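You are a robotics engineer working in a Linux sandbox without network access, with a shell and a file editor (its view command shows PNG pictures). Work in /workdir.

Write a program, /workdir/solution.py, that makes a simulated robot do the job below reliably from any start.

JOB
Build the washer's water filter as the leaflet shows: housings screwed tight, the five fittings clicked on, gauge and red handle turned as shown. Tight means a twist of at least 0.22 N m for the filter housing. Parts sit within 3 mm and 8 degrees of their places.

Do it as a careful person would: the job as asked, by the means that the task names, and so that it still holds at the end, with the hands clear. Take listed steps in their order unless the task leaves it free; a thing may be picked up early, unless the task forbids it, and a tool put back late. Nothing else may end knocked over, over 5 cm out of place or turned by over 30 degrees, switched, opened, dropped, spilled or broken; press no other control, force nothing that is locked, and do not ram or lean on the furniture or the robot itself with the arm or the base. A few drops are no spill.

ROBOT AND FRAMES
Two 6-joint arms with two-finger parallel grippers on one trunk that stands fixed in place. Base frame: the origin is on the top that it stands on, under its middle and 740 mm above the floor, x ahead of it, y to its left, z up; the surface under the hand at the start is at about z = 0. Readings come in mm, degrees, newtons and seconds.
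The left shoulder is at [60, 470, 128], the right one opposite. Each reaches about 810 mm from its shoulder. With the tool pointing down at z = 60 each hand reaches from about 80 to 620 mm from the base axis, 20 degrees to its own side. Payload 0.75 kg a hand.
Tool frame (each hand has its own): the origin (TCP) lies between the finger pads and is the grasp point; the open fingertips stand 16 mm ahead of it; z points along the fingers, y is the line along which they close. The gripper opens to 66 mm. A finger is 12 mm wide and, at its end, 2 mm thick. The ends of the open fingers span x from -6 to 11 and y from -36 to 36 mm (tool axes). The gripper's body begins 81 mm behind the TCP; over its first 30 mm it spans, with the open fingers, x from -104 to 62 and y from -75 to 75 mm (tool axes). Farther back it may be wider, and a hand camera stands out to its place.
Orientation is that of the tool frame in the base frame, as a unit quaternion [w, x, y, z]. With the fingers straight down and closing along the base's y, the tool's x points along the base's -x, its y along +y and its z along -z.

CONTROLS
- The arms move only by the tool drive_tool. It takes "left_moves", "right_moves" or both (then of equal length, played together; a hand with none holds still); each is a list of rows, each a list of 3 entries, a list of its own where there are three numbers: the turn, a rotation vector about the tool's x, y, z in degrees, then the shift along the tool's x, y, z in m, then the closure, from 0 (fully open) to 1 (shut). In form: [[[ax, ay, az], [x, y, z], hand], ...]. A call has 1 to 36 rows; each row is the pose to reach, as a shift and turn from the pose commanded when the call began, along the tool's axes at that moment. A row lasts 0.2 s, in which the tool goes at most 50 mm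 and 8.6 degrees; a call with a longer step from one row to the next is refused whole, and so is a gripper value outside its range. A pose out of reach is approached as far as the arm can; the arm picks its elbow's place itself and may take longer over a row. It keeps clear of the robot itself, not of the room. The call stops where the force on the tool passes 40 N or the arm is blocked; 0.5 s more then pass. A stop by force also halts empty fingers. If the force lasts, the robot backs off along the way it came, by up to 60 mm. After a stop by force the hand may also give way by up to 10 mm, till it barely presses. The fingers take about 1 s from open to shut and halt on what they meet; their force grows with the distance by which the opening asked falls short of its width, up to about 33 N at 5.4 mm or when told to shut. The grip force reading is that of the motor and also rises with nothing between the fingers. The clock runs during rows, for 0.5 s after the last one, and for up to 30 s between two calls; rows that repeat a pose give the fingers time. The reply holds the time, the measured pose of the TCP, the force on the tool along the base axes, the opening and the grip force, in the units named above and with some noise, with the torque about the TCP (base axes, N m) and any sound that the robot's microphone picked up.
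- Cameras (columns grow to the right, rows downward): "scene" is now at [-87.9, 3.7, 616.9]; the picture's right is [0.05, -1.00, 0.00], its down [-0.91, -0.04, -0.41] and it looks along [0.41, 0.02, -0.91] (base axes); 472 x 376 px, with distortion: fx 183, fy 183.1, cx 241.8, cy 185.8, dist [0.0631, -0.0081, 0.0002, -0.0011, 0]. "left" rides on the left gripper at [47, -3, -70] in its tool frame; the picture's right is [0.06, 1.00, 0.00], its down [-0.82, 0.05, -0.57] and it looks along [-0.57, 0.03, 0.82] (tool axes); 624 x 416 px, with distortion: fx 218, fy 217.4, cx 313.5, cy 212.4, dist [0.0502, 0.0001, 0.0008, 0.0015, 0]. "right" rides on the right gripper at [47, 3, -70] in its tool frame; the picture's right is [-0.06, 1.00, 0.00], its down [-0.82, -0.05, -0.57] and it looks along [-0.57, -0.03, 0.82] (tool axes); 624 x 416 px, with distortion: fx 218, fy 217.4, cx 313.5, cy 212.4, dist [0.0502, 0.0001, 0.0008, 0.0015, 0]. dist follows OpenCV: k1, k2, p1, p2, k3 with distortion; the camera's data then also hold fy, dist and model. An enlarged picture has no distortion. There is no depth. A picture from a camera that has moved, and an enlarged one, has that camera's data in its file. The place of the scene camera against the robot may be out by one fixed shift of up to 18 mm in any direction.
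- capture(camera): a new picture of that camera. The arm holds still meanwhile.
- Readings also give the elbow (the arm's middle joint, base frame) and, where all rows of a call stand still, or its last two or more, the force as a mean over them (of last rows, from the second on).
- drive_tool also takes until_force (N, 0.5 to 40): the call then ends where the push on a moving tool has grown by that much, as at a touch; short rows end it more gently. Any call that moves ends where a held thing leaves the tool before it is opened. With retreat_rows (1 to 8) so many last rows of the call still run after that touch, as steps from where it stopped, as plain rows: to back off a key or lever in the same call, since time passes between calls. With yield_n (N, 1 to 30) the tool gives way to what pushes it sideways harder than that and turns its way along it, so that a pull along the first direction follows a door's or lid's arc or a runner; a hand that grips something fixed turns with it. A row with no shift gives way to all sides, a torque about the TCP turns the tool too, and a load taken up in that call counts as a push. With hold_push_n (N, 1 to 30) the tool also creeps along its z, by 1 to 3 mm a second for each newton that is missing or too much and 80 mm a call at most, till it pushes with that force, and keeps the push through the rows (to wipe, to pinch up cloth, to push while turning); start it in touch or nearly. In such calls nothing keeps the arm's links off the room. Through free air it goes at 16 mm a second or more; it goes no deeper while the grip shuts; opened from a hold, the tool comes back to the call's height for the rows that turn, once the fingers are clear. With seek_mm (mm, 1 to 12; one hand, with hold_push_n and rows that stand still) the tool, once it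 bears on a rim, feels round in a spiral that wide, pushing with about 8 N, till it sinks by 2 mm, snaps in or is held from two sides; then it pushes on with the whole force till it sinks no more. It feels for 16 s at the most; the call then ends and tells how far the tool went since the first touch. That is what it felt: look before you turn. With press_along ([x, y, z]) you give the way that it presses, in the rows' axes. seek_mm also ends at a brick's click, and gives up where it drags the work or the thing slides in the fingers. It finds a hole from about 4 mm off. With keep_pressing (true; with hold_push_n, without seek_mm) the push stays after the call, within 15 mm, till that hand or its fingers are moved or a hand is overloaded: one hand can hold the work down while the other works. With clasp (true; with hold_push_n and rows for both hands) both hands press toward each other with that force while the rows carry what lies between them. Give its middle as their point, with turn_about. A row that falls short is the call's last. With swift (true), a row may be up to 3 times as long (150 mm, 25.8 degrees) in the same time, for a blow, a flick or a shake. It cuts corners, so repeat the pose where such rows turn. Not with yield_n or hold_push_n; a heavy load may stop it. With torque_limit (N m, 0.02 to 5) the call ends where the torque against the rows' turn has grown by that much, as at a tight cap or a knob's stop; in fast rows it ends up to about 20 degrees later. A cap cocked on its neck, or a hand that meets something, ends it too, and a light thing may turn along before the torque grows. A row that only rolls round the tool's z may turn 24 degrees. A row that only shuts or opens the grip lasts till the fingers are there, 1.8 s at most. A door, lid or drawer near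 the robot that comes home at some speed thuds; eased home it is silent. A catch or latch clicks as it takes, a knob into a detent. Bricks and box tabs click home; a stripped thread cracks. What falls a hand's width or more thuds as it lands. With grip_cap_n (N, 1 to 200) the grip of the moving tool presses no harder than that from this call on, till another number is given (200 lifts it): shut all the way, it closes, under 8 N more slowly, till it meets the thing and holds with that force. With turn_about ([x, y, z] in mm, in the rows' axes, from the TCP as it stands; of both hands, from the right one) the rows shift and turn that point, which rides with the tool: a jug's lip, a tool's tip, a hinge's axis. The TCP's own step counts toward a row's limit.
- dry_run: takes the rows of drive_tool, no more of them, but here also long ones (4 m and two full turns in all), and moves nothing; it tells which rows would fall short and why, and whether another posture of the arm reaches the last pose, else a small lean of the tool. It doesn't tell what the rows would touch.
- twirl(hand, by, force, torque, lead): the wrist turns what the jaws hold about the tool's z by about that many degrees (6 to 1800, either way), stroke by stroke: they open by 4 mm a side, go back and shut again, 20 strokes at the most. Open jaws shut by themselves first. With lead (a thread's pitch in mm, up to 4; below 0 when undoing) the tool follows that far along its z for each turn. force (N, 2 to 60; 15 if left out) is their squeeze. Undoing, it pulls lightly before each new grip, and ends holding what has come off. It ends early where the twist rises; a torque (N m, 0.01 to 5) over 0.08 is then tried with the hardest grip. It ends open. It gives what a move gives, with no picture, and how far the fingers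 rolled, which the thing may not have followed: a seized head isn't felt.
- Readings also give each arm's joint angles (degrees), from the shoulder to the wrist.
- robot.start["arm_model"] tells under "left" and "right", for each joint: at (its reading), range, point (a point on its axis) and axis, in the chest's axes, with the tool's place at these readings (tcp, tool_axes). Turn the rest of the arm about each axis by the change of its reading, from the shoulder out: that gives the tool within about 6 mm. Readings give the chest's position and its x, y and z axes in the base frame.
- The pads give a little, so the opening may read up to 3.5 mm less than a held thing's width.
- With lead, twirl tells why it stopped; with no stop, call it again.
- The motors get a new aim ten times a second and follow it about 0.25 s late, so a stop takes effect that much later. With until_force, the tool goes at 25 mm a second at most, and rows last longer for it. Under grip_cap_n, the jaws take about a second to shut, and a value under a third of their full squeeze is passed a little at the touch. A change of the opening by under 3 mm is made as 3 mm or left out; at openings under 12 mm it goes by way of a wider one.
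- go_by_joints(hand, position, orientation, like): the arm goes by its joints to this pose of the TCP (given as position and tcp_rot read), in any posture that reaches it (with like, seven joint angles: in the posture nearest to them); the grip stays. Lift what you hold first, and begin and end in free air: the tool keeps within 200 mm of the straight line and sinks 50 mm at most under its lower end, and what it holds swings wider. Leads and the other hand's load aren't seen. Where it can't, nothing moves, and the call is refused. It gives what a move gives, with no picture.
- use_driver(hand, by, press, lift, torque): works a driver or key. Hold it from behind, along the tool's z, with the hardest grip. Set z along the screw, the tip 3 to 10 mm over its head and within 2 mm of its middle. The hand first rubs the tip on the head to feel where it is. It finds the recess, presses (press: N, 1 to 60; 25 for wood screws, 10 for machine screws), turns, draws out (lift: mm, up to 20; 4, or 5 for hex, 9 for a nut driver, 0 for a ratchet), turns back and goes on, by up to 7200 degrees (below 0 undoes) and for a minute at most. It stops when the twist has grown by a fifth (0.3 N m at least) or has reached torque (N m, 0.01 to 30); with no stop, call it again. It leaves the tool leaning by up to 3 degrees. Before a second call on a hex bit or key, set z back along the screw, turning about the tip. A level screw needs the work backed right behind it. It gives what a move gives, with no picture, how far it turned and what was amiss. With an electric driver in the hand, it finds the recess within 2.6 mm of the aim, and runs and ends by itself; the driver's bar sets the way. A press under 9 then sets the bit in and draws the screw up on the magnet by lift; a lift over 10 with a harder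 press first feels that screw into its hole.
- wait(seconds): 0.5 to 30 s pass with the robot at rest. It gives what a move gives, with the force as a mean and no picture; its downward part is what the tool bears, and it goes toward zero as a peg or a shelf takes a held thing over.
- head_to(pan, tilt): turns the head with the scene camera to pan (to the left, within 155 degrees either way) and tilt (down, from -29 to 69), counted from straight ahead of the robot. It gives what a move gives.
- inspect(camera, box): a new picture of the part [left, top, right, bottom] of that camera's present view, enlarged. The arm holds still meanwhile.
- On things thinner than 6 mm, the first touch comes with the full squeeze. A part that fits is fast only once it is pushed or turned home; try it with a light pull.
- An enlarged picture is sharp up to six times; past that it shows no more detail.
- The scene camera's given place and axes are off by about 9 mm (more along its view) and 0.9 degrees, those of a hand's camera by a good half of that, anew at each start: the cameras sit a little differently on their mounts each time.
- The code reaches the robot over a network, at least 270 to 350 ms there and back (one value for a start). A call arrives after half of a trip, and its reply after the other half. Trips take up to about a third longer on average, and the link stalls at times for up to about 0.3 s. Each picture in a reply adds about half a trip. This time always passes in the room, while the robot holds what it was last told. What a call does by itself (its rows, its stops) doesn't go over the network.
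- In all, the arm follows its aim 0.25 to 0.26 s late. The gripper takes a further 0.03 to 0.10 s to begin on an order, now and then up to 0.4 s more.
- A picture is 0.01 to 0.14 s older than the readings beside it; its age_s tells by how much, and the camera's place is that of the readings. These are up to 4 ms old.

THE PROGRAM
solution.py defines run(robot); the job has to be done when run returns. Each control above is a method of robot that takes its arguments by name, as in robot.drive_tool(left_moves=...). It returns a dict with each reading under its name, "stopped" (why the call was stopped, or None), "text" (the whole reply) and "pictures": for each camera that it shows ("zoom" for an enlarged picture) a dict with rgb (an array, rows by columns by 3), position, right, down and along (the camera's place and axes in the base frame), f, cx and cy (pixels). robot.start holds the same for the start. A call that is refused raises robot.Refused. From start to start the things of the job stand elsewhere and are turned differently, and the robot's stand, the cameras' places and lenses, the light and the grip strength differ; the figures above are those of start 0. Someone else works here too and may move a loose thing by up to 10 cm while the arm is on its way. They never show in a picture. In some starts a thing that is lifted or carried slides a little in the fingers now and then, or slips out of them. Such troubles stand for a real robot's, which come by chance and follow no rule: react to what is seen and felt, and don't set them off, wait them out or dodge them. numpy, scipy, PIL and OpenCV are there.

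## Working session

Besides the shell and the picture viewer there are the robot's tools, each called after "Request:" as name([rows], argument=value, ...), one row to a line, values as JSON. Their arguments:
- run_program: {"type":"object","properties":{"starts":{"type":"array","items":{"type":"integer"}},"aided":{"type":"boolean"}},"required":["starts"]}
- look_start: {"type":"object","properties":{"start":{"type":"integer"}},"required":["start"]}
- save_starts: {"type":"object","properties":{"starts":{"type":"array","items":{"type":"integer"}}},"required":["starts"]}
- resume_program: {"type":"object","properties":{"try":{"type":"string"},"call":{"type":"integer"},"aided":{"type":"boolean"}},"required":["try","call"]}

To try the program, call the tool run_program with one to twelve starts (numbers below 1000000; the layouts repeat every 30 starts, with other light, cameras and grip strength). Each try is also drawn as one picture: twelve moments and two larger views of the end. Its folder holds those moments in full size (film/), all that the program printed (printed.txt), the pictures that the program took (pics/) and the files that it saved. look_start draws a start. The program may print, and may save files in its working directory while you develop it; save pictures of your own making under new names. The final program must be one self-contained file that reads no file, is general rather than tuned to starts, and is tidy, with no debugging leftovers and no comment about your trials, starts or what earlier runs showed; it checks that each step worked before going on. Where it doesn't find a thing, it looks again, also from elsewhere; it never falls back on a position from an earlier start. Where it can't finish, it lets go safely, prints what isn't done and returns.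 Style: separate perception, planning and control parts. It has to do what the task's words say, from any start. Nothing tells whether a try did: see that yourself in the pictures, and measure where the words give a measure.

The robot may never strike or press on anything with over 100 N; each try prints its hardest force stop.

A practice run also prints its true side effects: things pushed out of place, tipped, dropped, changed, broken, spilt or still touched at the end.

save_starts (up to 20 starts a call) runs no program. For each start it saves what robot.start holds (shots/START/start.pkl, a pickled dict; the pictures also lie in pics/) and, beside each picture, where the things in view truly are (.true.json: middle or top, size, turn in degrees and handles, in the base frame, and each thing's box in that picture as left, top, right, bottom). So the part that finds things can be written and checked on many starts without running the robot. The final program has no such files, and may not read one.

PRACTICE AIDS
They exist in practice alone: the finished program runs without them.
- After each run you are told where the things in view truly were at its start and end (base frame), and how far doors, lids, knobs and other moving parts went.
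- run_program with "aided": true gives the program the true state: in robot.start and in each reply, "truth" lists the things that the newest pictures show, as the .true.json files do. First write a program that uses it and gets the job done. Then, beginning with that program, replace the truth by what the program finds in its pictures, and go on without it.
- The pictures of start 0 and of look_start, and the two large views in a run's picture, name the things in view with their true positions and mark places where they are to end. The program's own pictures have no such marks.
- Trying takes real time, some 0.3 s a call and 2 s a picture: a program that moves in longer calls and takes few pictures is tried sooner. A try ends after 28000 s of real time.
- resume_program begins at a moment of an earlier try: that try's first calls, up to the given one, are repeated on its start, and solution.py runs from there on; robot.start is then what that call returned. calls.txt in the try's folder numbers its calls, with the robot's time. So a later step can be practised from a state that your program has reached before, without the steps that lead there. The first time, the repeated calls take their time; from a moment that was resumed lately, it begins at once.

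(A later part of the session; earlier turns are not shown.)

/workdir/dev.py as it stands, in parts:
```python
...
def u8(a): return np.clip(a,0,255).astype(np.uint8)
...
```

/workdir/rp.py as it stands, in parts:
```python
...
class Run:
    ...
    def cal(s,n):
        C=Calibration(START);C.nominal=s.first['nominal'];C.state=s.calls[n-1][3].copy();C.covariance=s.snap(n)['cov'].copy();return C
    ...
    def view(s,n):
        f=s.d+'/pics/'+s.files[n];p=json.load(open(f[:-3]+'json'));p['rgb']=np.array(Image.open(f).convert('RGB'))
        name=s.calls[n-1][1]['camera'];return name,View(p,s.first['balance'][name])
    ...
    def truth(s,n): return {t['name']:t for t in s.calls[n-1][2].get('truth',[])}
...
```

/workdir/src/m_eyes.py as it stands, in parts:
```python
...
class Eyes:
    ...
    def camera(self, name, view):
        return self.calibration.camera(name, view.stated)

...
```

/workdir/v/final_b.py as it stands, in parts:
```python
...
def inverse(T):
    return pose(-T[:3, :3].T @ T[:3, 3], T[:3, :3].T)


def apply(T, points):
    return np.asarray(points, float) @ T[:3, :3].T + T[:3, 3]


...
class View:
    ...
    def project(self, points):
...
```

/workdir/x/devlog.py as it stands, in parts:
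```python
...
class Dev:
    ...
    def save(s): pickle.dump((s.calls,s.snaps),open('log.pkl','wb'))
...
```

Request:
run_program(starts=[220,221,213,214,85,86,87,88,99,100,101,102], aided=true)

```text
start 220: the program ran to its end; ended at 2337 s after 2055 calls; force stops 0; side effects: none; picture: runs/036_start220/film.png
truly, at the start (base frame, mm): filter manifold middle [154.0, 10.0, 34.0], turned 82.0 degrees; sealing collar middle [190.0, 376.0, 5.0], turned -103.0 degrees; sediment cartridge middle [41.0, -243.0, 46.0], turned -9.0 degrees; sealing collar middle [325.0, 378.0, 5.0], turned 17.0 degrees; carbon cartridge middle [374.0, -346.0, 46.0], turned 75.0 degrees; sealing collar middle [90.0, 271.0, 5.0], turned 157.0 degrees; resin cartridge middle [291.0, -113.0, 46.0], turned 125.0 degrees; filter housing middle [385.0, -99.0, 27.0], turned -26.0 degrees; filter housing middle [351.0, 86.0, 27.0], turned -80.0 degrees; filter housing middle [261.0, 240.0, 27.0], turned 6.0 degrees; inlet coupling middle [205.0, -326.0, 13.0], turned 125.0 degrees; outlet coupling middle [363.0, -268.0, 13.0], turned -48.0 degrees; valve handle middle [105.0, -303.0, 12.0], turned -81.0 degrees; bleed cap middle [261.0, -418.0, 10.0], turned -30.0 degrees; pressure gauge middle [31.0, -308.0, 17.0], turned -33.0 degrees; filter leaflet middle [570.0, -101.0, 133.0], turned -86.0 degrees
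truly, at the end (base frame, mm): filter manifold middle [153.0, 9.0, 34.0], turned 82.0 degrees; sealing collar middle [125.0, 13.0, 39.0], turned -172.0 degrees; sediment cartridge middle [112.0, -75.0, 80.0], turned -21.0 degrees; sealing collar middle [138.0, 101.0, 39.0], turned -22.0 degrees; carbon cartridge middle [125.0, 13.0, 80.0], turned 140.0 degrees; resin cartridge middle [139.0, 101.0, 80.0], turned 114.0 degrees; filter housing middle [138.0, 100.0, 89.0], turned -42.0 degrees; filter housing middle [112.0, -74.0, 89.0], turned 132.0 degrees; filter housing middle [125.0, 13.0, 89.0], turned -9.0 degrees; inlet coupling middle [168.0, -133.0, 59.0], turned 38.0 degrees; outlet coupling middle [209.0, 140.0, 59.0], turned -56.0 degrees; valve handle middle [179.0, -61.0, 53.0], turned -98.0 degrees; bleed cap middle [188.0, 4.0, 48.0], turned 52.0 degrees; pressure gauge middle [198.0, 69.0, 55.0], turned 82.0 degrees
collar: stopped in row 15 (left hand): the held thing left the tool; the commanded pose is now the measured one
housing: stopped in row 6 (left hand): the held thing left the tool; the commanded pose is now the measured one
undone []

start 221: the program ran to its end; ended at 2006 s after 1824 calls; force stops 0; side effects: none; picture: runs/036_start221/film.png
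truly, at the start (base frame, mm): filter manifold middle [260.0, 1.0, 34.0], turned -94.0 degrees; sealing collar middle [351.0, 433.0, 5.0], turned -34.0 degrees; sediment cartridge middle [117.0, -294.0, 46.0], turned 24.0 degrees; sealing collar middle [277.0, 256.0, 5.0], turned -6.0 degrees; carbon cartridge middle [212.0, -463.0, 46.0], turned 13.0 degrees; sealing collar middle [402.0, 217.0, 5.0], turned -103.0 degrees; resin cartridge middle [444.0, -242.0, 46.0], turned 120.0 degrees; filter housing middle [101.0, 211.0, 27.0], turned 88.0 degrees; filter housing middle [439.0, 322.0, 27.0], turned -15.0 degrees; filter housing middle [452.0, -9.0, 27.0], turned -44.0 degrees; inlet coupling middle [118.0, -102.0, 13.0], turned -116.0 degrees; outlet coupling middle [130.0, -205.0, 13.0], turned 35.0 degrees; valve handle middle [400.0, -104.0, 12.0], turned -54.0 degrees; bleed cap middle [404.0, -334.0, 10.0], turned -166.0 degrees; pressure gauge middle [323.0, -340.0, 17.0], turned -82.0 degrees; filter leaflet middle [624.0, 98.0, 133.0], turned -90.0 degrees
truly, at the end (base frame, mm): filter manifold middle [260.0, 0.0, 34.0], turned -94.0 degrees; sealing collar middle [282.0, -90.0, 39.0], turned -33.0 degrees; sediment cartridge middle [294.0, 86.0, 80.0], turned 36.0 degrees; sealing collar middle [289.0, -2.0, 39.0], turned -29.0 degrees; carbon cartridge middle [289.0, -3.0, 80.0], turned 113.0 degrees; sealing collar middle [295.0, 86.0, 39.0], turned -120.0 degrees; resin cartridge middle [282.0, -91.0, 81.0], turned 142.0 degrees; filter housing middle [288.0, -2.0, 89.0], turned -127.0 degrees; filter housing middle [281.0, -90.0, 89.0], turned 81.0 degrees; filter housing middle [295.0, 85.0, 89.0], turned 37.0 degrees; inlet coupling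 middle [235.0, 140.0, 59.0], turned 16.0 degrees; outlet coupling middle [214.0, -135.0, 59.0], turned 174.0 degrees; valve handle middle [229.0, 68.0, 53.0], turned 86.0 degrees; bleed cap middle [224.0, 3.0, 48.0], turned -125.0 degrees; pressure gauge middle [219.0, -63.0, 55.0], turned -95.0 degrees
undone []

start 213: the program ran to its end; ended at 1995 s after 1730 calls; force stops 0; side effects: none; picture: runs/036_start213/film.png
truly, at the start (base frame, mm): filter manifold middle [229.0, 99.0, 34.0], turned -91.0 degrees; sealing collar middle [212.0, 513.0, 5.0], turned -55.0 degrees; sediment cartridge middle [94.0, -36.0, 46.0], turned -151.0 degrees; sealing collar middle [263.0, 321.0, 5.0], turned -63.0 degrees; carbon cartridge middle [365.0, -63.0, 46.0], turned 22.0 degrees; sealing collar middle [403.0, 155.0, 5.0], turned -138.0 degrees; resin cartridge middle [412.0, -306.0, 46.0], turned -33.0 degrees; filter housing middle [410.0, 308.0, 27.0], turned 101.0 degrees; filter housing middle [354.0, 431.0, 27.0], turned -146.0 degrees; filter housing middle [162.0, 337.0, 27.0], turned 7.0 degrees; inlet coupling middle [390.0, 57.0, 13.0], turned -38.0 degrees; outlet coupling middle [-5.0, -281.0, 13.0], turned 101.0 degrees; valve handle middle [302.0, -138.0, 12.0], turned 148.0 degrees; bleed cap middle [174.0, -152.0, 10.0], turned 160.0 degrees; pressure gauge middle [255.0, -315.0, 17.0], turned 161.0 degrees; filter leaflet middle [625.0, 23.0, 133.0], turned -77.0 degrees
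truly, at the end (base frame, mm): filter manifold middle [229.0, 100.0, 34.0], turned -91.0 degrees; sealing collar middle [256.0, 11.0, 38.0], turned -118.0 degrees; sediment cartridge middle [258.0, 187.0, 80.0], turned -147.0 degrees; sealing collar middle [258.0, 188.0, 38.0], turned -79.0 degrees; carbon cartridge middle [257.0, 99.0, 80.0], turned 10.0 degrees; sealing collar middle [256.0, 99.0, 39.0], turned -153.0 degrees; resin cartridge middle [256.0, 11.0, 80.0], turned 11.0 degrees; filter housing middle [257.0, 99.0, 89.0], turned 40.0 degrees; filter housing middle [255.0, 11.0, 89.0], turned 78.0 degrees; filter housing middle [259.0, 187.0, 89.0], turned 30.0 degrees; inlet coupling middle [195.0, 238.0, 59.0], turned -71.0 degrees; outlet coupling middle [191.0, -38.0, 59.0], turned -16.0 degrees; valve handle middle [194.0, 166.0, 53.0], turned 92.0 degrees; bleed cap middle [193.0, 100.0, 48.0], turned 175.0 degrees; pressure gauge middle [192.0, 34.0, 55.0], turned -91.0 degrees
housing: a pose was out of reach
undone []

start 214: the program ran to its end; ended at 2378 s after 2487 calls; force stops 0; side effects: none; picture: runs/036_start214/film.png
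truly, at the start (base frame, mm): filter manifold middle [147.0, -10.0, 34.0], turned -95.0 degrees; sealing collar middle [342.0, -67.0, 5.0], turned 150.0 degrees; sediment cartridge middle [514.0, -326.0, 46.0], turned -159.0 degrees; sealing collar middle [240.0, 234.0, 5.0], turned 41.0 degrees; carbon cartridge middle [383.0, -220.0, 46.0], turned 44.0 degrees; sealing collar middle [106.0, 219.0, 5.0], turned 156.0 degrees; resin cartridge middle [325.0, -324.0, 46.0], turned 34.0 degrees; filter housing middle [373.0, 44.0, 27.0], turned -129.0 degrees; filter housing middle [376.0, 221.0, 27.0], turned 23.0 degrees; filter housing middle [221.0, 356.0, 27.0], turned 39.0 degrees; inlet coupling middle [286.0, -232.0, 13.0], turned 133.0 degrees; outlet coupling middle [343.0, -502.0, 13.0], turned -178.0 degrees; valve handle middle [513.0, -143.0, 12.0], turned 14.0 degrees; bleed cap middle [153.0, -227.0, 10.0], turned 176.0 degrees; pressure gauge middle [442.0, -314.0, 17.0], turned -17.0 degrees; filter leaflet middle [669.0, -155.0, 133.0], turned -95.0 degrees
truly, at the end (base frame, mm): filter manifold middle [147.0, -11.0, 34.0], turned -95.0 degrees; sealing collar middle [174.0, -14.0, 39.0], turned 172.0 degrees; sediment cartridge middle [183.0, 74.0, 80.0], turned -132.0 degrees; sealing collar middle [167.0, -102.0, 39.0], turned -73.0 degrees; carbon cartridge middle [175.0, -15.0, 80.0], turned 69.0 degrees; sealing collar middle [183.0, 74.0, 39.0], turned 165.0 degrees; resin cartridge middle [167.0, -102.0, 81.0], turned 77.0 degrees; filter housing middle [182.0, 74.0, 89.0], turned -10.0 degrees; filter housing middle [175.0, -14.0, 89.0], turned 68.0 degrees; filter housing middle [167.0, -101.0, 89.0], turned 99.0 degrees; inlet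 coupling middle [123.0, 129.0, 59.0], turned -128.0 degrees; outlet coupling middle [99.0, -146.0, 59.0], turned 145.0 degrees; valve handle middle [117.0, 58.0, 53.0], turned 83.0 degrees; bleed cap middle [111.0, -8.0, 48.0], turned 172.0 degrees; pressure gauge middle [105.0, -74.0, 55.0], turned -95.0 degrees
valve handle: stopped in row 1 (right hand): the held thing left the tool; the commanded pose is now the measured one
housing: the housing is not where it was
undone []

start 85: the program ran to its end; ended at 2074 s after 1516 calls; force stops 0; side effects: none; picture: runs/036_start85/film.png
truly, at the start (base frame, mm): filter manifold middle [304.0, 133.0, 34.0], turned -90.0 degrees; sealing collar middle [152.0, 249.0, 5.0], turned -6.0 degrees; sediment cartridge middle [467.0, 169.0, 46.0], turned 128.0 degrees; sealing collar middle [481.0, 379.0, 5.0], turned 2.0 degrees; carbon cartridge middle [377.0, -117.0, 46.0], turned -92.0 degrees; sealing collar middle [405.0, 500.0, 5.0], turned 13.0 degrees; resin cartridge middle [465.0, -256.0, 46.0], turned -99.0 degrees; filter housing middle [453.0, 54.0, 27.0], turned -159.0 degrees; filter housing middle [503.0, 238.0, 27.0], turned 1.0 degrees; filter housing middle [213.0, 545.0, 27.0], turned 77.0 degrees; inlet coupling middle [476.0, -126.0, 13.0], turned -9.0 degrees; outlet coupling middle [208.0, -179.0, 13.0], turned 19.0 degrees; valve handle middle [174.0, 96.0, 12.0], turned -164.0 degrees; bleed cap middle [105.0, -35.0, 10.0], turned 85.0 degrees; pressure gauge middle [98.0, -259.0, 17.0], turned -6.0 degrees; filter leaflet middle [668.0, 224.0, 133.0], turned -89.0 degrees
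truly, at the end (base frame, mm): filter manifold middle [305.0, 133.0, 34.0], turned -90.0 degrees; sealing collar middle [333.0, 221.0, 39.0], turned 18.0 degrees; sediment cartridge middle [334.0, 221.0, 80.0], turned 117.0 degrees; sealing collar middle [333.0, 133.0, 39.0], turned -28.0 degrees; carbon cartridge middle [335.0, 133.0, 80.0], turned -30.0 degrees; sealing collar middle [333.0, 44.0, 39.0], turned -44.0 degrees; resin cartridge middle [333.0, 45.0, 80.0], turned -22.0 degrees; filter housing middle [333.0, 221.0, 89.0], turned 40.0 degrees; filter housing middle [333.0, 133.0, 89.0], turned 72.0 degrees; filter housing middle [333.0, 45.0, 89.0], turned -58.0 degrees; inlet coupling middle [270.0, 271.0, 60.0], turned -16.0 degrees; outlet coupling middle [269.0, -5.0, 60.0], turned -176.0 degrees; valve handle middle [269.0, 199.0, 53.0], turned -90.0 degrees; bleed cap middle [269.0, 133.0, 48.0], turned 86.0 degrees; pressure gauge middle [269.0, 67.0, 55.0], turned -90.0 degrees
undone []

start 86: the program ran to its end; ended at 3706 s after 2026 calls; force stops 0; side effects: none; picture: runs/036_start86/film.png
truly, at the start (base frame, mm): filter manifold middle [235.0, -55.0, 34.0], turned 135.0 degrees; sealing collar middle [151.0, 158.0, 5.0], turned 87.0 degrees; sediment cartridge middle [410.0, -280.0, 46.0], turned -133.0 degrees; sealing collar middle [139.0, 269.0, 5.0], turned 18.0 degrees; carbon cartridge middle [458.0, -351.0, 46.0], turned -76.0 degrees; sealing collar middle [449.0, 194.0, 5.0], turned 47.0 degrees; resin cartridge middle [468.0, -409.0, 46.0], turned 17.0 degrees; filter housing middle [331.0, 295.0, 27.0], turned -137.0 degrees; filter housing middle [543.0, 307.0, 27.0], turned -18.0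 degrees; filter housing middle [486.0, 26.0, 27.0], turned -31.0 degrees; inlet coupling middle [340.0, -258.0, 13.0], turned -108.0 degrees; outlet coupling middle [476.0, -176.0, 13.0], turned 69.0 degrees; valve handle middle [373.0, -492.0, 12.0], turned -23.0 degrees; bleed cap middle [227.0, -317.0, 10.0], turned -47.0 degrees; pressure gauge middle [134.0, -275.0, 17.0], turned 141.0 degrees; filter leaflet middle [667.0, 27.0, 133.0], turned -93.0 degrees
truly, at the end (base frame, mm): filter manifold middle [233.0, -56.0, 34.0], turned 135.0 degrees; sealing collar middle [275.0, -138.0, 39.0], turned 136.0 degrees; sediment cartridge middle [275.0, -139.0, 80.0], turned -106.0 degrees; sealing collar middle [212.0, -76.0, 39.0], turned -9.0 degrees; carbon cartridge middle [213.0, -76.0, 80.0], turned -91.0 degrees; sealing collar middle [151.0, -14.0, 38.0], turned -2.0 degrees; resin cartridge middle [151.0, -14.0, 80.0], turned 90.0 degrees; filter housing middle [213.0, -76.0, 89.0], turned 113.0 degrees; filter housing middle [151.0, -14.0, 89.0], turned 43.0 degrees; filter housing middle [275.0, -138.0, 89.0], turned 147.0 degrees; inlet coupling middle [355.0, -129.0, 59.0], turned 150.0 degrees; outlet coupling middle [161.0, 67.0, 59.0], turned -89.0 degrees; valve handle middle [305.0, -78.0, 53.0], turned 135.0 degrees; bleed cap middle [258.0, -31.0, 48.0], turned -32.0 degrees; pressure gauge middle [249.0, -196.0, 17.0], turned 7.0 degrees
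pressure gauge: stopped in row 8 (right hand): the held thing left the tool; the commanded pose is now the measured one
pressure gauge: the pressure gauge is not to be found
pressure gauge: the pressure gauge is not to be found
pressure gauge: the pressure gauge is not to be found
pressure gauge: the pressure gauge is not to be found
pressure gauge: the pressure gauge is not to be found
pressure gauge: the pressure gauge is not to be found
pressure gauge: the pressure gauge is not to be found
housing: the housing is not where it was
housing: stopped in row 5 (left hand): the held thing left the tool; the commanded pose is now the measured one
housing: stopped in row 5 (left hand): the held thing left the tool; the commanded pose is now the measured one
undone ['pressure gauge']

start 87: the program ran to its end; ended at 1850 s after 1528 calls; force stops 0; side effects: none; picture: runs/036_start87/film.png
truly, at the start (base frame, mm): filter manifold middle [223.0, 1.0, 34.0], turned -90.0 degrees; sealing collar middle [19.0, 110.0, 5.0], turned -83.0 degrees; sediment cartridge middle [465.0, -41.0, 46.0], turned 128.0 degrees; sealing collar middle [243.0, 340.0, 5.0], turned 136.0 degrees; carbon cartridge middle [68.0, -311.0, 46.0], turned 137.0 degrees; sealing collar middle [243.0, 249.0, 5.0], turned 116.0 degrees; resin cartridge middle [284.0, -330.0, 46.0], turned -98.0 degrees; filter housing middle [456.0, 131.0, 27.0], turned -63.0 degrees; filter housing middle [359.0, 128.0, 27.0], turned -90.0 degrees; filter housing middle [368.0, 316.0, 27.0], turned 121.0 degrees; inlet coupling middle [108.0, -233.0, 13.0], turned 21.0 degrees; outlet coupling middle [415.0, -454.0, 13.0], turned 132.0 degrees; valve handle middle [361.0, -151.0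, 12.0], turned -138.0 degrees; bleed cap middle [340.0, -266.0, 10.0], turned -130.0 degrees; pressure gauge middle [343.0, -58.0, 17.0], turned 80.0 degrees; filter leaflet middle [621.0, -3.0, 133.0], turned -86.0 degrees
truly, at the end (base frame, mm): filter manifold middle [223.0, 2.0, 34.0], turned -90.0 degrees; sealing collar middle [251.0, 1.0, 39.0], turned -133.0 degrees; sediment cartridge middle [251.0, 90.0, 80.0], turned 130.0 degrees; sealing collar middle [251.0, -87.0, 39.0], turned 161.0 degrees; carbon cartridge middle [250.0, 1.0, 80.0], turned 91.0 degrees; sealing collar middle [251.0, 89.0, 38.0], turned 100.0 degrees; resin cartridge middle [250.0, -87.0, 80.0], turned -70.0 degrees; filter housing middle [251.0, 2.0, 89.0], turned 28.0 degrees; filter housing middle [251.0, 90.0, 89.0], turned 53.0 degrees; filter housing middle [251.0, -86.0, 89.0], turned 70.0 degrees; inlet coupling middle [187.0, 140.0, 59.0], turned -40.0 degrees; outlet coupling middle [186.0, -136.0, 60.0], turned 164.0 degrees; valve handle middle [187.0, 68.0, 53.0], turned 89.0 degrees; bleed cap middle [187.0, 2.0, 48.0], turned -146.0 degrees; pressure gauge middle [187.0, -64.0, 55.0], turned -91.0 degrees
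undone []

start 88: the program ran to its end; ended at 1913 s after 1438 calls; force stops 0; side effects: none; picture: runs/036_start88/film.png
truly, at the start (base frame, mm): filter manifold middle [291.0, 58.0, 34.0], turned -89.0 degrees; sealing collar middle [109.0, 266.0, 5.0], turned 9.0 degrees; sediment cartridge middle [449.0, 21.0, 46.0], turned 3.0 degrees; sealing collar middle [249.0, 294.0, 5.0], turned 159.0 degrees; carbon cartridge middle [469.0, -110.0, 46.0], turned -87.0 degrees; sealing collar middle [419.0, 336.0, 5.0], turned -18.0 degrees; resin cartridge middle [441.0, -209.0, 46.0], turned -75.0 degrees; filter housing middle [511.0, 332.0, 27.0], turned -94.0 degrees; filter housing middle [277.0, 463.0, 27.0], turned 79.0 degrees; filter housing middle [478.0, 110.0, 27.0], turned -74.0 degrees; inlet coupling middle [413.0, -59.0, 13.0], turned -14.0 degrees; outlet coupling middle [166.0, -132.0, 13.0], turned -101.0 degrees; valve handle middle [80.0, -222.0, 12.0], turned 26.0 degrees; bleed cap middle [119.0, 53.0, 10.0], turned -29.0 degrees; pressure gauge middle [278.0, -349.0, 17.0], turned -140.0 degrees; filter leaflet middle [671.0, -25.0, 133.0], turned -86.0 degrees
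truly, at the end (base frame, mm): filter manifold middle [290.0, 57.0, 34.0], turned -90.0 degrees; sealing collar middle [317.0, 56.0, 39.0], turned 41.0 degrees; sediment cartridge middle [317.0, 145.0, 80.0], turned 29.0 degrees; sealing collar middle [318.0, 146.0, 39.0], turned 157.0 degrees; carbon cartridge middle [317.0, 57.0, 80.0], turned -43.0 degrees; sealing collar middle [318.0, -31.0, 39.0], turned -83.0 degrees; resin cartridge middle [318.0, -32.0, 80.0], turned -154.0 degrees; filter housing middle [318.0, 57.0, 89.0], turned 74.0 degrees; filter housing middle [318.0, -31.0, 89.0], turned 75.0 degrees; filter housing middle [318.0, 145.0, 89.0], turned 36.0 degrees; inlet coupling middle [253.0, 195.0, 59.0], turned 13.0 degrees; outlet coupling middle [254.0, -81.0, 59.0], turned -165.0 degrees; valve handle middle [254.0, 123.0, 53.0], turned -91.0 degrees; bleed cap middle [254.0, 57.0, 48.0], turned -134.0 degrees; pressure gauge middle [254.0, -9.0, 55.0], turned -89.0 degrees
resin cartridge: stopped in row 5 (right hand): the held thing left the tool; the commanded pose is now the measured one
undone []

start 99: the program ran to its end; ended at 2226 s after 1945 calls; force stops 0; side effects: none; picture: runs/036_start99/film.png
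truly, at the start (base frame, mm): filter manifold middle [301.0, -68.0, 34.0], turned -88.0 degrees; sealing collar middle [440.0, 55.0, 5.0], turned -38.0 degrees; sediment cartridge middle [204.0, -439.0, 46.0], turned -96.0 degrees; sealing collar middle [298.0, 389.0, 5.0], turned -124.0 degrees; carbon cartridge middle [383.0, -309.0, 46.0], turned -175.0 degrees; sealing collar middle [298.0, 158.0, 5.0], turned -73.0 degrees; resin cartridge middle [344.0, -513.0, 46.0], turned 139.0 degrees; filter housing middle [353.0, 263.0, 27.0], turned -10.0 degrees; filter housing middle [482.0, 337.0, 27.0], turned 75.0 degrees; filter housing middle [157.0, 265.0, 27.0], turned -79.0 degrees; inlet coupling middle [492.0, -247.0, 13.0], turned -147.0 degrees; outlet coupling middle [175.0, -227.0, 13.0], turned 14.0 degrees; valve handle middle [267.0, -294.0, 12.0], turned 89.0 degrees; bleed cap middle [419.0, -158.0, 10.0], turned 15.0 degrees; pressure gauge middle [263.0, -364.0, 17.0], turned 81.0 degrees; filter leaflet middle [658.0, -157.0, 133.0], turned -90.0 degrees
truly, at the end (base frame, mm): filter manifold middle [300.0, -69.0, 34.0], turned -88.0 degrees; sediment cartridge middle [326.0, 20.0, 80.0], turned -77.0 degrees; sealing collar middle [331.0, -156.0, 39.0], turned 177.0 degrees; carbon cartridge middle [329.0, -68.0, 80.0], turned -143.0 degrees; sealing collar middle [327.0, -68.0, 39.0], turned -87.0 degrees; resin cartridge middle [331.0, -156.0, 80.0], turned -173.0 degrees; filter housing middle [325.0, 20.0, 89.0], turned -108.0 degrees; filter housing middle [331.0, -156.0, 89.0], turned 57.0 degrees; filter housing middle [328.0, -68.0, 89.0], turned 4.0 degrees; inlet coupling middle [260.0, 68.0, 59.0], turned 150.0 degrees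; outlet coupling middle [269.0, -208.0, 59.0], turned 120.0 degrees; valve handle middle [262.0, -4.0, 53.0], turned 93.0 degrees; bleed cap middle [264.0, -70.0, 48.0], turned 63.0 degrees; pressure gauge middle [266.0, -136.0, 55.0], turned -88.0 degrees
valve handle: the valve handle is not where it was
undone []

start 100: the program ran to its end; ended at 2626 s after 2399 calls; force stops 0; side effects: none; picture: runs/036_start100/film.png
truly, at the start (base frame, mm): filter manifold middle [154.0, 10.0, 34.0], turned 82.0 degrees; sealing collar middle [190.0, 376.0, 5.0], turned -103.0 degrees; sediment cartridge middle [41.0, -243.0, 46.0], turned -9.0 degrees; sealing collar middle [325.0, 378.0, 5.0], turned 17.0 degrees; carbon cartridge middle [374.0, -346.0, 46.0], turned 75.0 degrees; sealing collar middle [90.0, 271.0, 5.0], turned 157.0 degrees; resin cartridge middle [291.0, -113.0, 46.0], turned 125.0 degrees; filter housing middle [385.0, -99.0, 27.0], turned -26.0 degrees; filter housing middle [351.0, 86.0, 27.0], turned -80.0 degrees; filter housing middle [261.0, 240.0, 27.0], turned 6.0 degrees; inlet coupling middle [205.0, -326.0, 13.0], turned 125.0 degrees; outlet coupling middle [363.0, -268.0, 13.0], turned -48.0 degrees; valve handle middle [105.0, -303.0, 12.0], turned -81.0 degrees; bleed cap middle [261.0, -418.0, 10.0], turned -30.0 degrees; pressure gauge middle [31.0, -308.0, 17.0], turned -33.0 degrees; filter leaflet middle [570.0, -101.0, 133.0], turned -86.0 degrees
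truly, at the end (base frame, mm): filter manifold middle [153.0, 10.0, 34.0], turned 81.0 degrees; sediment cartridge middle [112.0, -73.0, 80.0], turned -19.0 degrees; sealing collar middle [139.0, 101.0, 39.0], turned -36.0 degrees; carbon cartridge middle [124.0, 13.0, 80.0], turned 127.0 degrees; resin cartridge middle [137.0, 101.0, 81.0], turned 104.0 degrees; filter housing middle [138.0, 101.0, 89.0], turned 14.0 degrees; filter housing middle [112.0, -73.0, 89.0], turned -114.0 degrees; filter housing middle [125.0, 14.0, 89.0], turned -11.0 degrees; inlet coupling middle [168.0, -132.0, 59.0], turned 35.0 degrees; outlet coupling middle [209.0, 141.0, 59.0], turned -29.0 degrees; valve handle middle [179.0, -61.0, 53.0], turned -97.0 degrees; bleed cap middle [188.0, 4.0, 48.0], turned 74.0 degrees; pressure gauge middle [198.0, 70.0, 55.0], turned 81.0 degrees
pressure gauge: stopped in row 1 (right hand): the held thing left the tool; the commanded pose is now the measured one
pressure gauge: stopped in row 1 (right hand): the held thing left the tool; the commanded pose is now the measured one
collar: the fingers closed to 0.0 mm on the collar
housing: stopped in row 15 (left hand): the held thing left the tool; the commanded pose is now the measured one
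undone []

start 101: the program ran to its end; ended at 2212 s after 1872 calls; force stops 0; side effects: none; picture: runs/036_start101/film.png
truly, at the start (base frame, mm): filter manifold middle [260.0, 1.0, 34.0], turned -94.0 degrees; sealing collar middle [351.0, 433.0, 5.0], turned -34.0 degrees; sediment cartridge middle [117.0, -294.0, 46.0], turned 24.0 degrees; sealing collar middle [277.0, 256.0, 5.0], turned -6.0 degrees; carbon cartridge middle [212.0, -463.0, 46.0], turned 13.0 degrees; sealing collar middle [402.0, 217.0, 5.0], turned -103.0 degrees; resin cartridge middle [444.0, -242.0, 46.0], turned 120.0 degrees; filter housing middle [101.0, 211.0, 27.0], turned 88.0 degrees; filter housing middle [439.0, 322.0, 27.0], turned -15.0 degrees; filter housing middle [452.0, -9.0, 27.0], turned -44.0 degrees; inlet coupling middle [118.0, -102.0, 13.0], turned -116.0 degrees; outlet coupling middle [130.0, -205.0, 13.0], turned 35.0 degrees; valve handle middle [400.0, -104.0, 12.0], turned -54.0 degrees; bleed cap middle [404.0, -334.0, 10.0], turned -166.0 degrees; pressure gauge middle [323.0, -340.0, 17.0], turned -82.0 degrees; filter leaflet middle [624.0, 98.0, 133.0], turned -90.0 degrees
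truly, at the end (base frame, mm): filter manifold middle [261.0, 0.0, 34.0], turned -94.0 degrees; sealing collar middle [282.0, -90.0, 39.0], turned 41.0 degrees; sediment cartridge middle [296.0, 85.0, 80.0], turned 38.0 degrees; sealing collar middle [296.0, 86.0, 39.0], turned -13.0 degrees; carbon cartridge middle [289.0, -3.0, 80.0], turned 114.0 degrees; sealing collar middle [290.0, -2.0, 38.0], turned -140.0 degrees; resin cartridge middle [282.0, -91.0, 80.0], turned 144.0 degrees; filter housing middle [289.0, -2.0, 89.0], turned -10.0 degrees; filter housing middle [283.0, -90.0, 89.0], turned 82.0 degrees; filter housing middle [295.0, 85.0, 89.0], turned 37.0 degrees; inlet coupling middle [235.0, 140.0, 59.0], turned 24.0 degrees; outlet coupling middle [215.0, -135.0, 59.0], turned 148.0 degrees; valve handle middle [230.0, 68.0, 53.0], turned 86.0 degrees; bleed cap middle [225.0, 2.0, 48.0], turned -125.0 degrees; pressure gauge middle [220.0, -64.0, 55.0], turned -94.0 degrees
undone []

start 102: the program ran to its end; ended at 2086 s after 1850 calls; force stops 0; side effects: none; picture: runs/036_start102/film.png
truly, at the start (base frame, mm): filter manifold middle [275.0, -72.0, 34.0], turned -97.0 degrees; sealing collar middle [426.0, 105.0, 5.0], turned 73.0 degrees; sediment cartridge middle [28.0, -115.0, 46.0], turned -170.0 degrees; sealing collar middle [408.0, 321.0, 5.0], turned 176.0 degrees; carbon cartridge middle [497.0, -110.0, 46.0], turned 174.0 degrees; sealing collar middle [424.0, 207.0, 5.0], turned -95.0 degrees; resin cartridge middle [465.0, -269.0, 46.0], turned 161.0 degrees; filter housing middle [288.0, 247.0, 27.0], turned 41.0 degrees; filter housing middle [481.0, -12.0, 27.0], turned -145.0 degrees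; filter housing middle [119.0, 141.0, 27.0], turned -46.0 degrees; inlet coupling middle [233.0, -399.0, 13.0], turned -20.0 degrees; outlet coupling middle [398.0, -71.0, 13.0], turned 84.0 degrees; valve handle middle [411.0, -201.0, 12.0], turned -80.0 degrees; bleed cap middle [350.0, -511.0, 10.0], turned -1.0 degrees; pressure gauge middle [125.0, -318.0, 17.0], turned 85.0 degrees; filter leaflet middle [676.0, 2.0, 133.0], turned -95.0 degrees
truly, at the end (base frame, mm): filter manifold middle [276.0, -70.0, 34.0], turned -98.0 degrees; sealing collar middle [315.0, 14.0, 39.0], turned 63.0 degrees; sediment cartridge middle [316.0, 13.0, 80.0], turned 104.0 degrees; sealing collar middle [292.0, -160.0, 39.0], turned 170.0 degrees; carbon cartridge middle [305.0, -74.0, 80.0], turned 131.0 degrees; sealing collar middle [304.0, -74.0, 39.0], turned -139.0 degrees; resin cartridge middle [293.0, -161.0, 80.0], turned -176.0 degrees; filter housing middle [292.0, -161.0, 89.0], turned 94.0 degrees; filter housing middle [316.0, 14.0, 89.0], turned -178.0 degrees; filter housing middle [304.0, -74.0, 89.0], turned 78.0 degrees; inlet coupling middle [259.0, 72.0, 59.0], turned -98.0 degrees; outlet coupling middle [222.0, -202.0, 59.0], turned 118.0 degrees; valve handle middle [249.0, 0.0, 53.0], turned 81.0 degrees; bleed cap middle [241.0, -65.0, 48.0], turned 82.0 degrees; pressure gauge middle [232.0, -131.0, 55.0], turned -97.0 degrees
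undone []
```

```bash
cd /workdir && cp -r src src_b036
grep -E "TROUBLE|MOVED|SHORT|Error" runs/036_start*/log.txt | cut -c10-150 | sed 's/the commanded pose is.*//' | uniq; python3 endcheck.py '036' 4
```

```text
start100/log.txt: 730    MOVED pressure gauge [-40.0, -303.0, 23.0] tilt 174 by 72
start100/log.txt: 731 TROUBLE stopped in row 1 (right hand): the held thing left the tool; 
start100/log.txt: 764    MOVED pressure gauge [-70.0, -356.0, 17.0] tilt 180 by 64
start100/log.txt: 820 TROUBLE stopped in row 1 (right hand): the held thing left the tool; 
start100/log.txt:1451 TROUBLE the fingers closed to 0.0 mm on the collar
start100/log.txt:1796 TROUBLE stopped in row 15 (left hand): the held thing left the tool; 
start100/log.txt:1801    MOVED filter housing [301.0, -364.0, 27.0] tilt 90 by 283
start100/log.txt:1801    MOVED filter housing [302.0, 61.0, 27.0] tilt 90 by 180
start213/log.txt: 769    MOVED pressure gauge [305.0, -343.0, 17.0] tilt 0 by 52
start213/log.txt:1222    !! SHORT drive_tool (row 4: the arm would meet the robot's body; short by 3.0 mm and 0.0 degrees)
start213/log.txt:1222 TROUBLE a pose was out of reach
start214/log.txt: 244 TROUBLE stopped in row 1 (right hand): the held thing left the tool; 
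start214/log.txt: 248    MOVED valve handle [23.0, -301.0, 12.0] tilt 122 by 36
start214/log.txt:2093 TROUBLE the housing is not where it was
start214/log.txt:2097    MOVED filter housing [327.0, 88.0, 46.0] tilt 0 by 146
start220/log.txt: 992 TROUBLE stopped in row 15 (left hand): the held thing left the tool; 
start220/log.txt: 996    MOVED sealing collar [233.0, 165.0, 24.0] tilt 53 by 184
start220/log.txt:1408 TROUBLE stopped in row 6 (left hand): the held thing left the tool; 
start220/log.txt:1412    MOVED filter housing [344.0, 78.0, 27.0] tilt 90 by 182
start86/log.txt: 301 TROUBLE stopped in row 8 (right hand): the held thing left the tool; 
start86/log.txt: 305    MOVED pressure gauge [251.0, -193.0, 17.0] tilt 180 by 999
start86/log.txt: 395 TROUBLE the pressure gauge is not to be found
start86/log.txt: 489 TROUBLE the pressure gauge is not to be found
start86/log.txt: 581 TROUBLE the pressure gauge is not to be found
start86/log.txt: 830 TROUBLE the pressure gauge is not to be found
start86/log.txt: 922 TROUBLE the pressure gauge is not to be found
start86/log.txt:1014 TROUBLE the pressure gauge is not to be found
start86/log.txt:1108 TROUBLE the pressure gauge is not to be found
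start86/log.txt:1837 TROUBLE the housing is not where it was
start86/log.txt:1841    MOVED filter housing [268.0, 121.0, 46.0] tilt 0 by 206
start86/log.txt:1869 TROUBLE stopped in row 5 (left hand): the held thing left the tool; 
start86/log.txt:1901 TROUBLE stopped in row 5 (left hand): the held thing left the tool; 
start86/log.txt:1905    MOVED filter housing [266.0, 118.0, 46.0] tilt 0 by 202
start88/log.txt: 949 TROUBLE stopped in row 5 (right hand): the held thing left the tool; 
start88/log.txt: 953    MOVED resin cartridge [390.0, -180.0, 18.0] tilt 90 by 999
start99/log.txt: 239 TROUBLE the valve handle is not where it was
start99/log.txt: 244    MOVED valve handle [155.0, -76.0, 12.0] tilt 122 by 999
start99/log.txt:1625    MOVED filter housing [120.0, 298.0, 27.0] tilt 90 by 48
runs/036_start86 only 13
collar 36 dist [1.06 1.29 1.5 ] tilt [0. 0. 0.] z [0.5 0.5 0.5]
housing 36 dist [0.37 0.86 1.26] tilt [0. 0. 0.] z [-0.2 -0.2 -0.2]
cartridge 36 dist [1.05 1.68 2.28] tilt [  0.   1. 180.] z [-0.2 -0.2  0.8]
coupling 24 dist [0.81 1.34 1.51] tilt [0. 0. 0.] z [-0.3  0.4  0.7]
handle 12 dist [0.47 0.78 0.8 ] tilt [0. 0. 0.] z [0. 0. 0.]
cap 12 dist [0.51 0.65 0.67] tilt [0. 0. 0.] z [0. 0. 0.]
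gauge 11 dist [0.55 0.99 1.06] tilt [0. 0. 0.] z [0. 0. 0.]
cartridge 2.3 0 [-0.62  2.04  0.8 ] 036_start100 (88.0, 28.0) 2397
cartridge 2.0 1 [ 0.   2.  -0.2] 036_start85 (0.0, 28.0) 1514
cartridge 1.9 1 [-1.57  1.11 -0.2 ] 036_start100 (0.0, 28.0) 2397
cartridge 1.8 1 [ 1.16 -1.33 -0.2 ] 036_start220 (88.0, 28.0) 2053
```

```bash
cd /workdir && awk '/== pressure gauge/{c++} c==1' runs/036_start86/log.txt | cut -c1-170 | grep -v "settle" | head -40; grep -h "seated" runs/036_start220/log.txt | sed -n 3,6p | cut -c1-170
```

```text
 270 == pressure gauge (66.0, -36.0)
 290  move pressure gauge right lean 0 cost 2.9 -> None
 292     part [(1355, 0.78, 0.85)] [ 2.86 -0.32  0.79 -0.07  0.02 -0.  ] err [-1.  -0.9  1.5] tilt 0/0
 295     part [(1317, 0.75, 0.83)] [ 0.89 -0.46 -0.22 -0.07  0.01  0.  ] err [-1.4 -0.   1.3] tilt 0/0
 298   gripped F [-1.3, 0.7, 5.6] Tz 0.02 w 39.1 32.7
 300     held 0.62 129 [ 0.08 -1.28  0.19  0.09 -0.03  0.  ] g [ 1.65 -0.15 32.45]
 301    !! drive_tool stopped in row 8 (right hand): the held thing left the tool; the commanded pose is now the measured one None
 301 TROUBLE stopped in row 8 (right hand): the held thing left the tool; the commanded pose is now the measured one
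 305    MOVED pressure gauge [251.0, -193.0, 17.0] tilt 180 by 999
 313     manifold scene 0.82 357 px 14 [-0.21  0.45 -0.29  0.35 -0.01  0.  ]
 395 TROUBLE the pressure gauge is not to be found
 407     manifold scene 0.82 358 px 12 [ 0.04  0.38 -0.14  0.21 -0.01 -0.01]
 489 TROUBLE the pressure gauge is not to be found
 499     manifold scene 0.82 359 px 12 [ 0.04  0.29 -0.11  0.15 -0.01 -0.  ]
 581 TROUBLE the pressure gauge is not to be found
 593     manifold scene 0.82 360 px 12 [ 0.03  0.23 -0.12  0.12 -0.01 -0.  ]
 602 == outlet coupling (138.0, -36.0)
 656  move outlet coupling right lean 90 cost 6.2 -> 90
 658     part [(656, 0.66, 0.71)] [ 0.89 -2.3  -1.3   0.24 -0.34 -0.  ] err [-1.4 -0.5 -3.2] tilt 90/90
 661     part [(558, 0.57, 0.74)] [ 0.59  1.31  0.48  0.26 -0.22  0.  ] err [-1.7  0.1 -2. ] tilt 90/90
 664   gripped F [-2.8, -1.3, 5.2] Tz 0.07 w 24.0 33.5
 666     held 0.67 148 [-0.21  0.56  0.46  0.13  0.07  0.  ] g [14.02 -0.28  7.39]
 684   put down at [  41.9  -109.55   12.5 ] 90
 688     held 0.52 114 [-0.01  0.   -0.    0.31 -0.01  0.  ] g [14.02 -0.28  7.39]
 690     lowered 0.5 [-0.29 -0.64  2.89] F [0.9, -0.2, 13.6] Tz 0.02 w 24.0 33.0
 694     part [(626, 0.64, 0.62)] [ 2.58  0.62  1.67  0.29  0.01 -0.  ] err [-0.6  0.7  0. ] tilt 90/90
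 699  move outlet coupling right lean 48 cost 10.7 -> 0
 701     part [(542, 0.59, 0.76)] [-1.06 -0.12 -2.8  -0.01  0.3  -0.  ] err [-3.5  1.3 -0.1] tilt 90/90
 704     part [(566, 0.6, 0.72)] [ 0.29  1.01 -0.06  0.01 -0.09  0.  ] err [-3.4  1.6  0.9] tilt 90/90
 707   gripped F [3.2, 1.9, 5.8] Tz 0.25 w 23.4 32.9
 709     held 0.62 122 [-0.24  0.06  0.71  0.07  0.15  0.07] g [13.42 -0.29 17.15]
 711   put down at [270. 120.   0.] 0
 715     held 0.31 58 [-0.   -0.17  0.02 -0.02  0.16  0.07] g [13.3  -0.29 17.26]
 717     lowered 0.5 [-0.82 -0.31  1.96] F [3.1, 2.8, 4.5] Tz 0.26 w 23.4 32.3
 718     lowered -1.5 [-0.97  0.11  1.38] F [2.5, 3.5, 4.2] Tz 0.3 w 23.4 32.6
 722     part [(559, 0.47, 0.79)] [0.45 1.04 0.64 0.18 0.01 0.  ] err [-3.8  0.2  0.5] tilt 0/0
 722  move outlet coupling left lean 0 cost 3.6 -> None
 726     part [(353, 0.54, 0.87)] [-1.49  3.34  0.04  0.07 -0.07 -0.06] err [-0.9 -1.9  0.6] tilt 0/0
 729     part [(385, 0.53, 0.84)] [-0.35 -0.09 -0.31 -0.26 -0.08 -0.16] err [-0.6 -1.7  0.3] tilt 0/0
 732   gripped F [2.4, -2.8, 7.6] Tz 0.0 w 23.4 33.1
 607     seated 0.8 40 [ 0.4  -0.36 -1.36  0.04  0.09  0.  ] 0.31 TRUE xy [-0.3 -0.5] z [38.0, 58.0] yaw -29 tilt 0 mani [153.0, 10.0] 81.0
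 644     seated 0.36 60 [ 0.03  0.08  2.75 -0.01 -0.08 -0.19] -0.08 TRUE xy [ 0.5 -0. ] z [38.0, 72.0] yaw 1 tilt 0 mani [153.0, 10.0] 81.0
 788     seated 0.78 112 [-0.45 -0.14  0.64 -0.29  0.28 -0.  ] 0.16 TRUE xy [-0.5 -1.2] z [38.0, 80.0] yaw -137 tilt 0 mani [153.0, 10.0] 82.0
 885     seated 0.8 96 [ 0.29  0.23  0.83  1.18  0.03 -0.  ] 0.42 TRUE xy [0.2 0.1] z [34.0, 43.0] yaw 68 tilt 0 mani [153.0, 10.0] 82.0
```

```bash
cd /workdir && cat > t21.py <<'EOF'
# t21.py RUN from to name out: the views of a hunt, cropped round the true place of a thing
from rp import *
run,a,b,what,out=sys.argv[1],int(sys.argv[2]),int(sys.argv[3]),sys.argv[4],sys.argv[5]
R=Run(run);ims=[];c0=None
for n in sorted(R.files):
    if not a<=n<=b: continue
    t=R.truth(n).get(what)
    if t is None: continue
    name,v=R.view(n);cam=R.cal(n).camera(name,v.stated)
    p=apply(inverse(cam),np.array([t['centre']]));c=v.project(p)[0];h=int(max(30,60*v.f[0]/np.linalg.norm(p)))
    x,y=int(c[0]),int(c[1])
    if not(0<=x<v.width and 0<=y<v.height): continue
    P=np.pad(u8(v.rgb),((h,h),(h,h),(0,0)))
    im=cv2.resize(P[y:y+2*h,x:x+2*h],(260,260),interpolation=cv2.INTER_CUBIC);cv2.putText(im,f'{n} {name}',(3,14),0,0.5,(255,255,0));ims.append(im)
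print(len(ims))
while len(ims)%5: ims.append(ims[0]*0)
Image.fromarray(np.vstack([np.hstack(ims[i:i+5]) for i in range(0,min(len(ims),15),5)])).save(out)
EOF
python3 t21.py 036_start86 302 395 'pressure gauge' v/g86.png
```

```text
26
```

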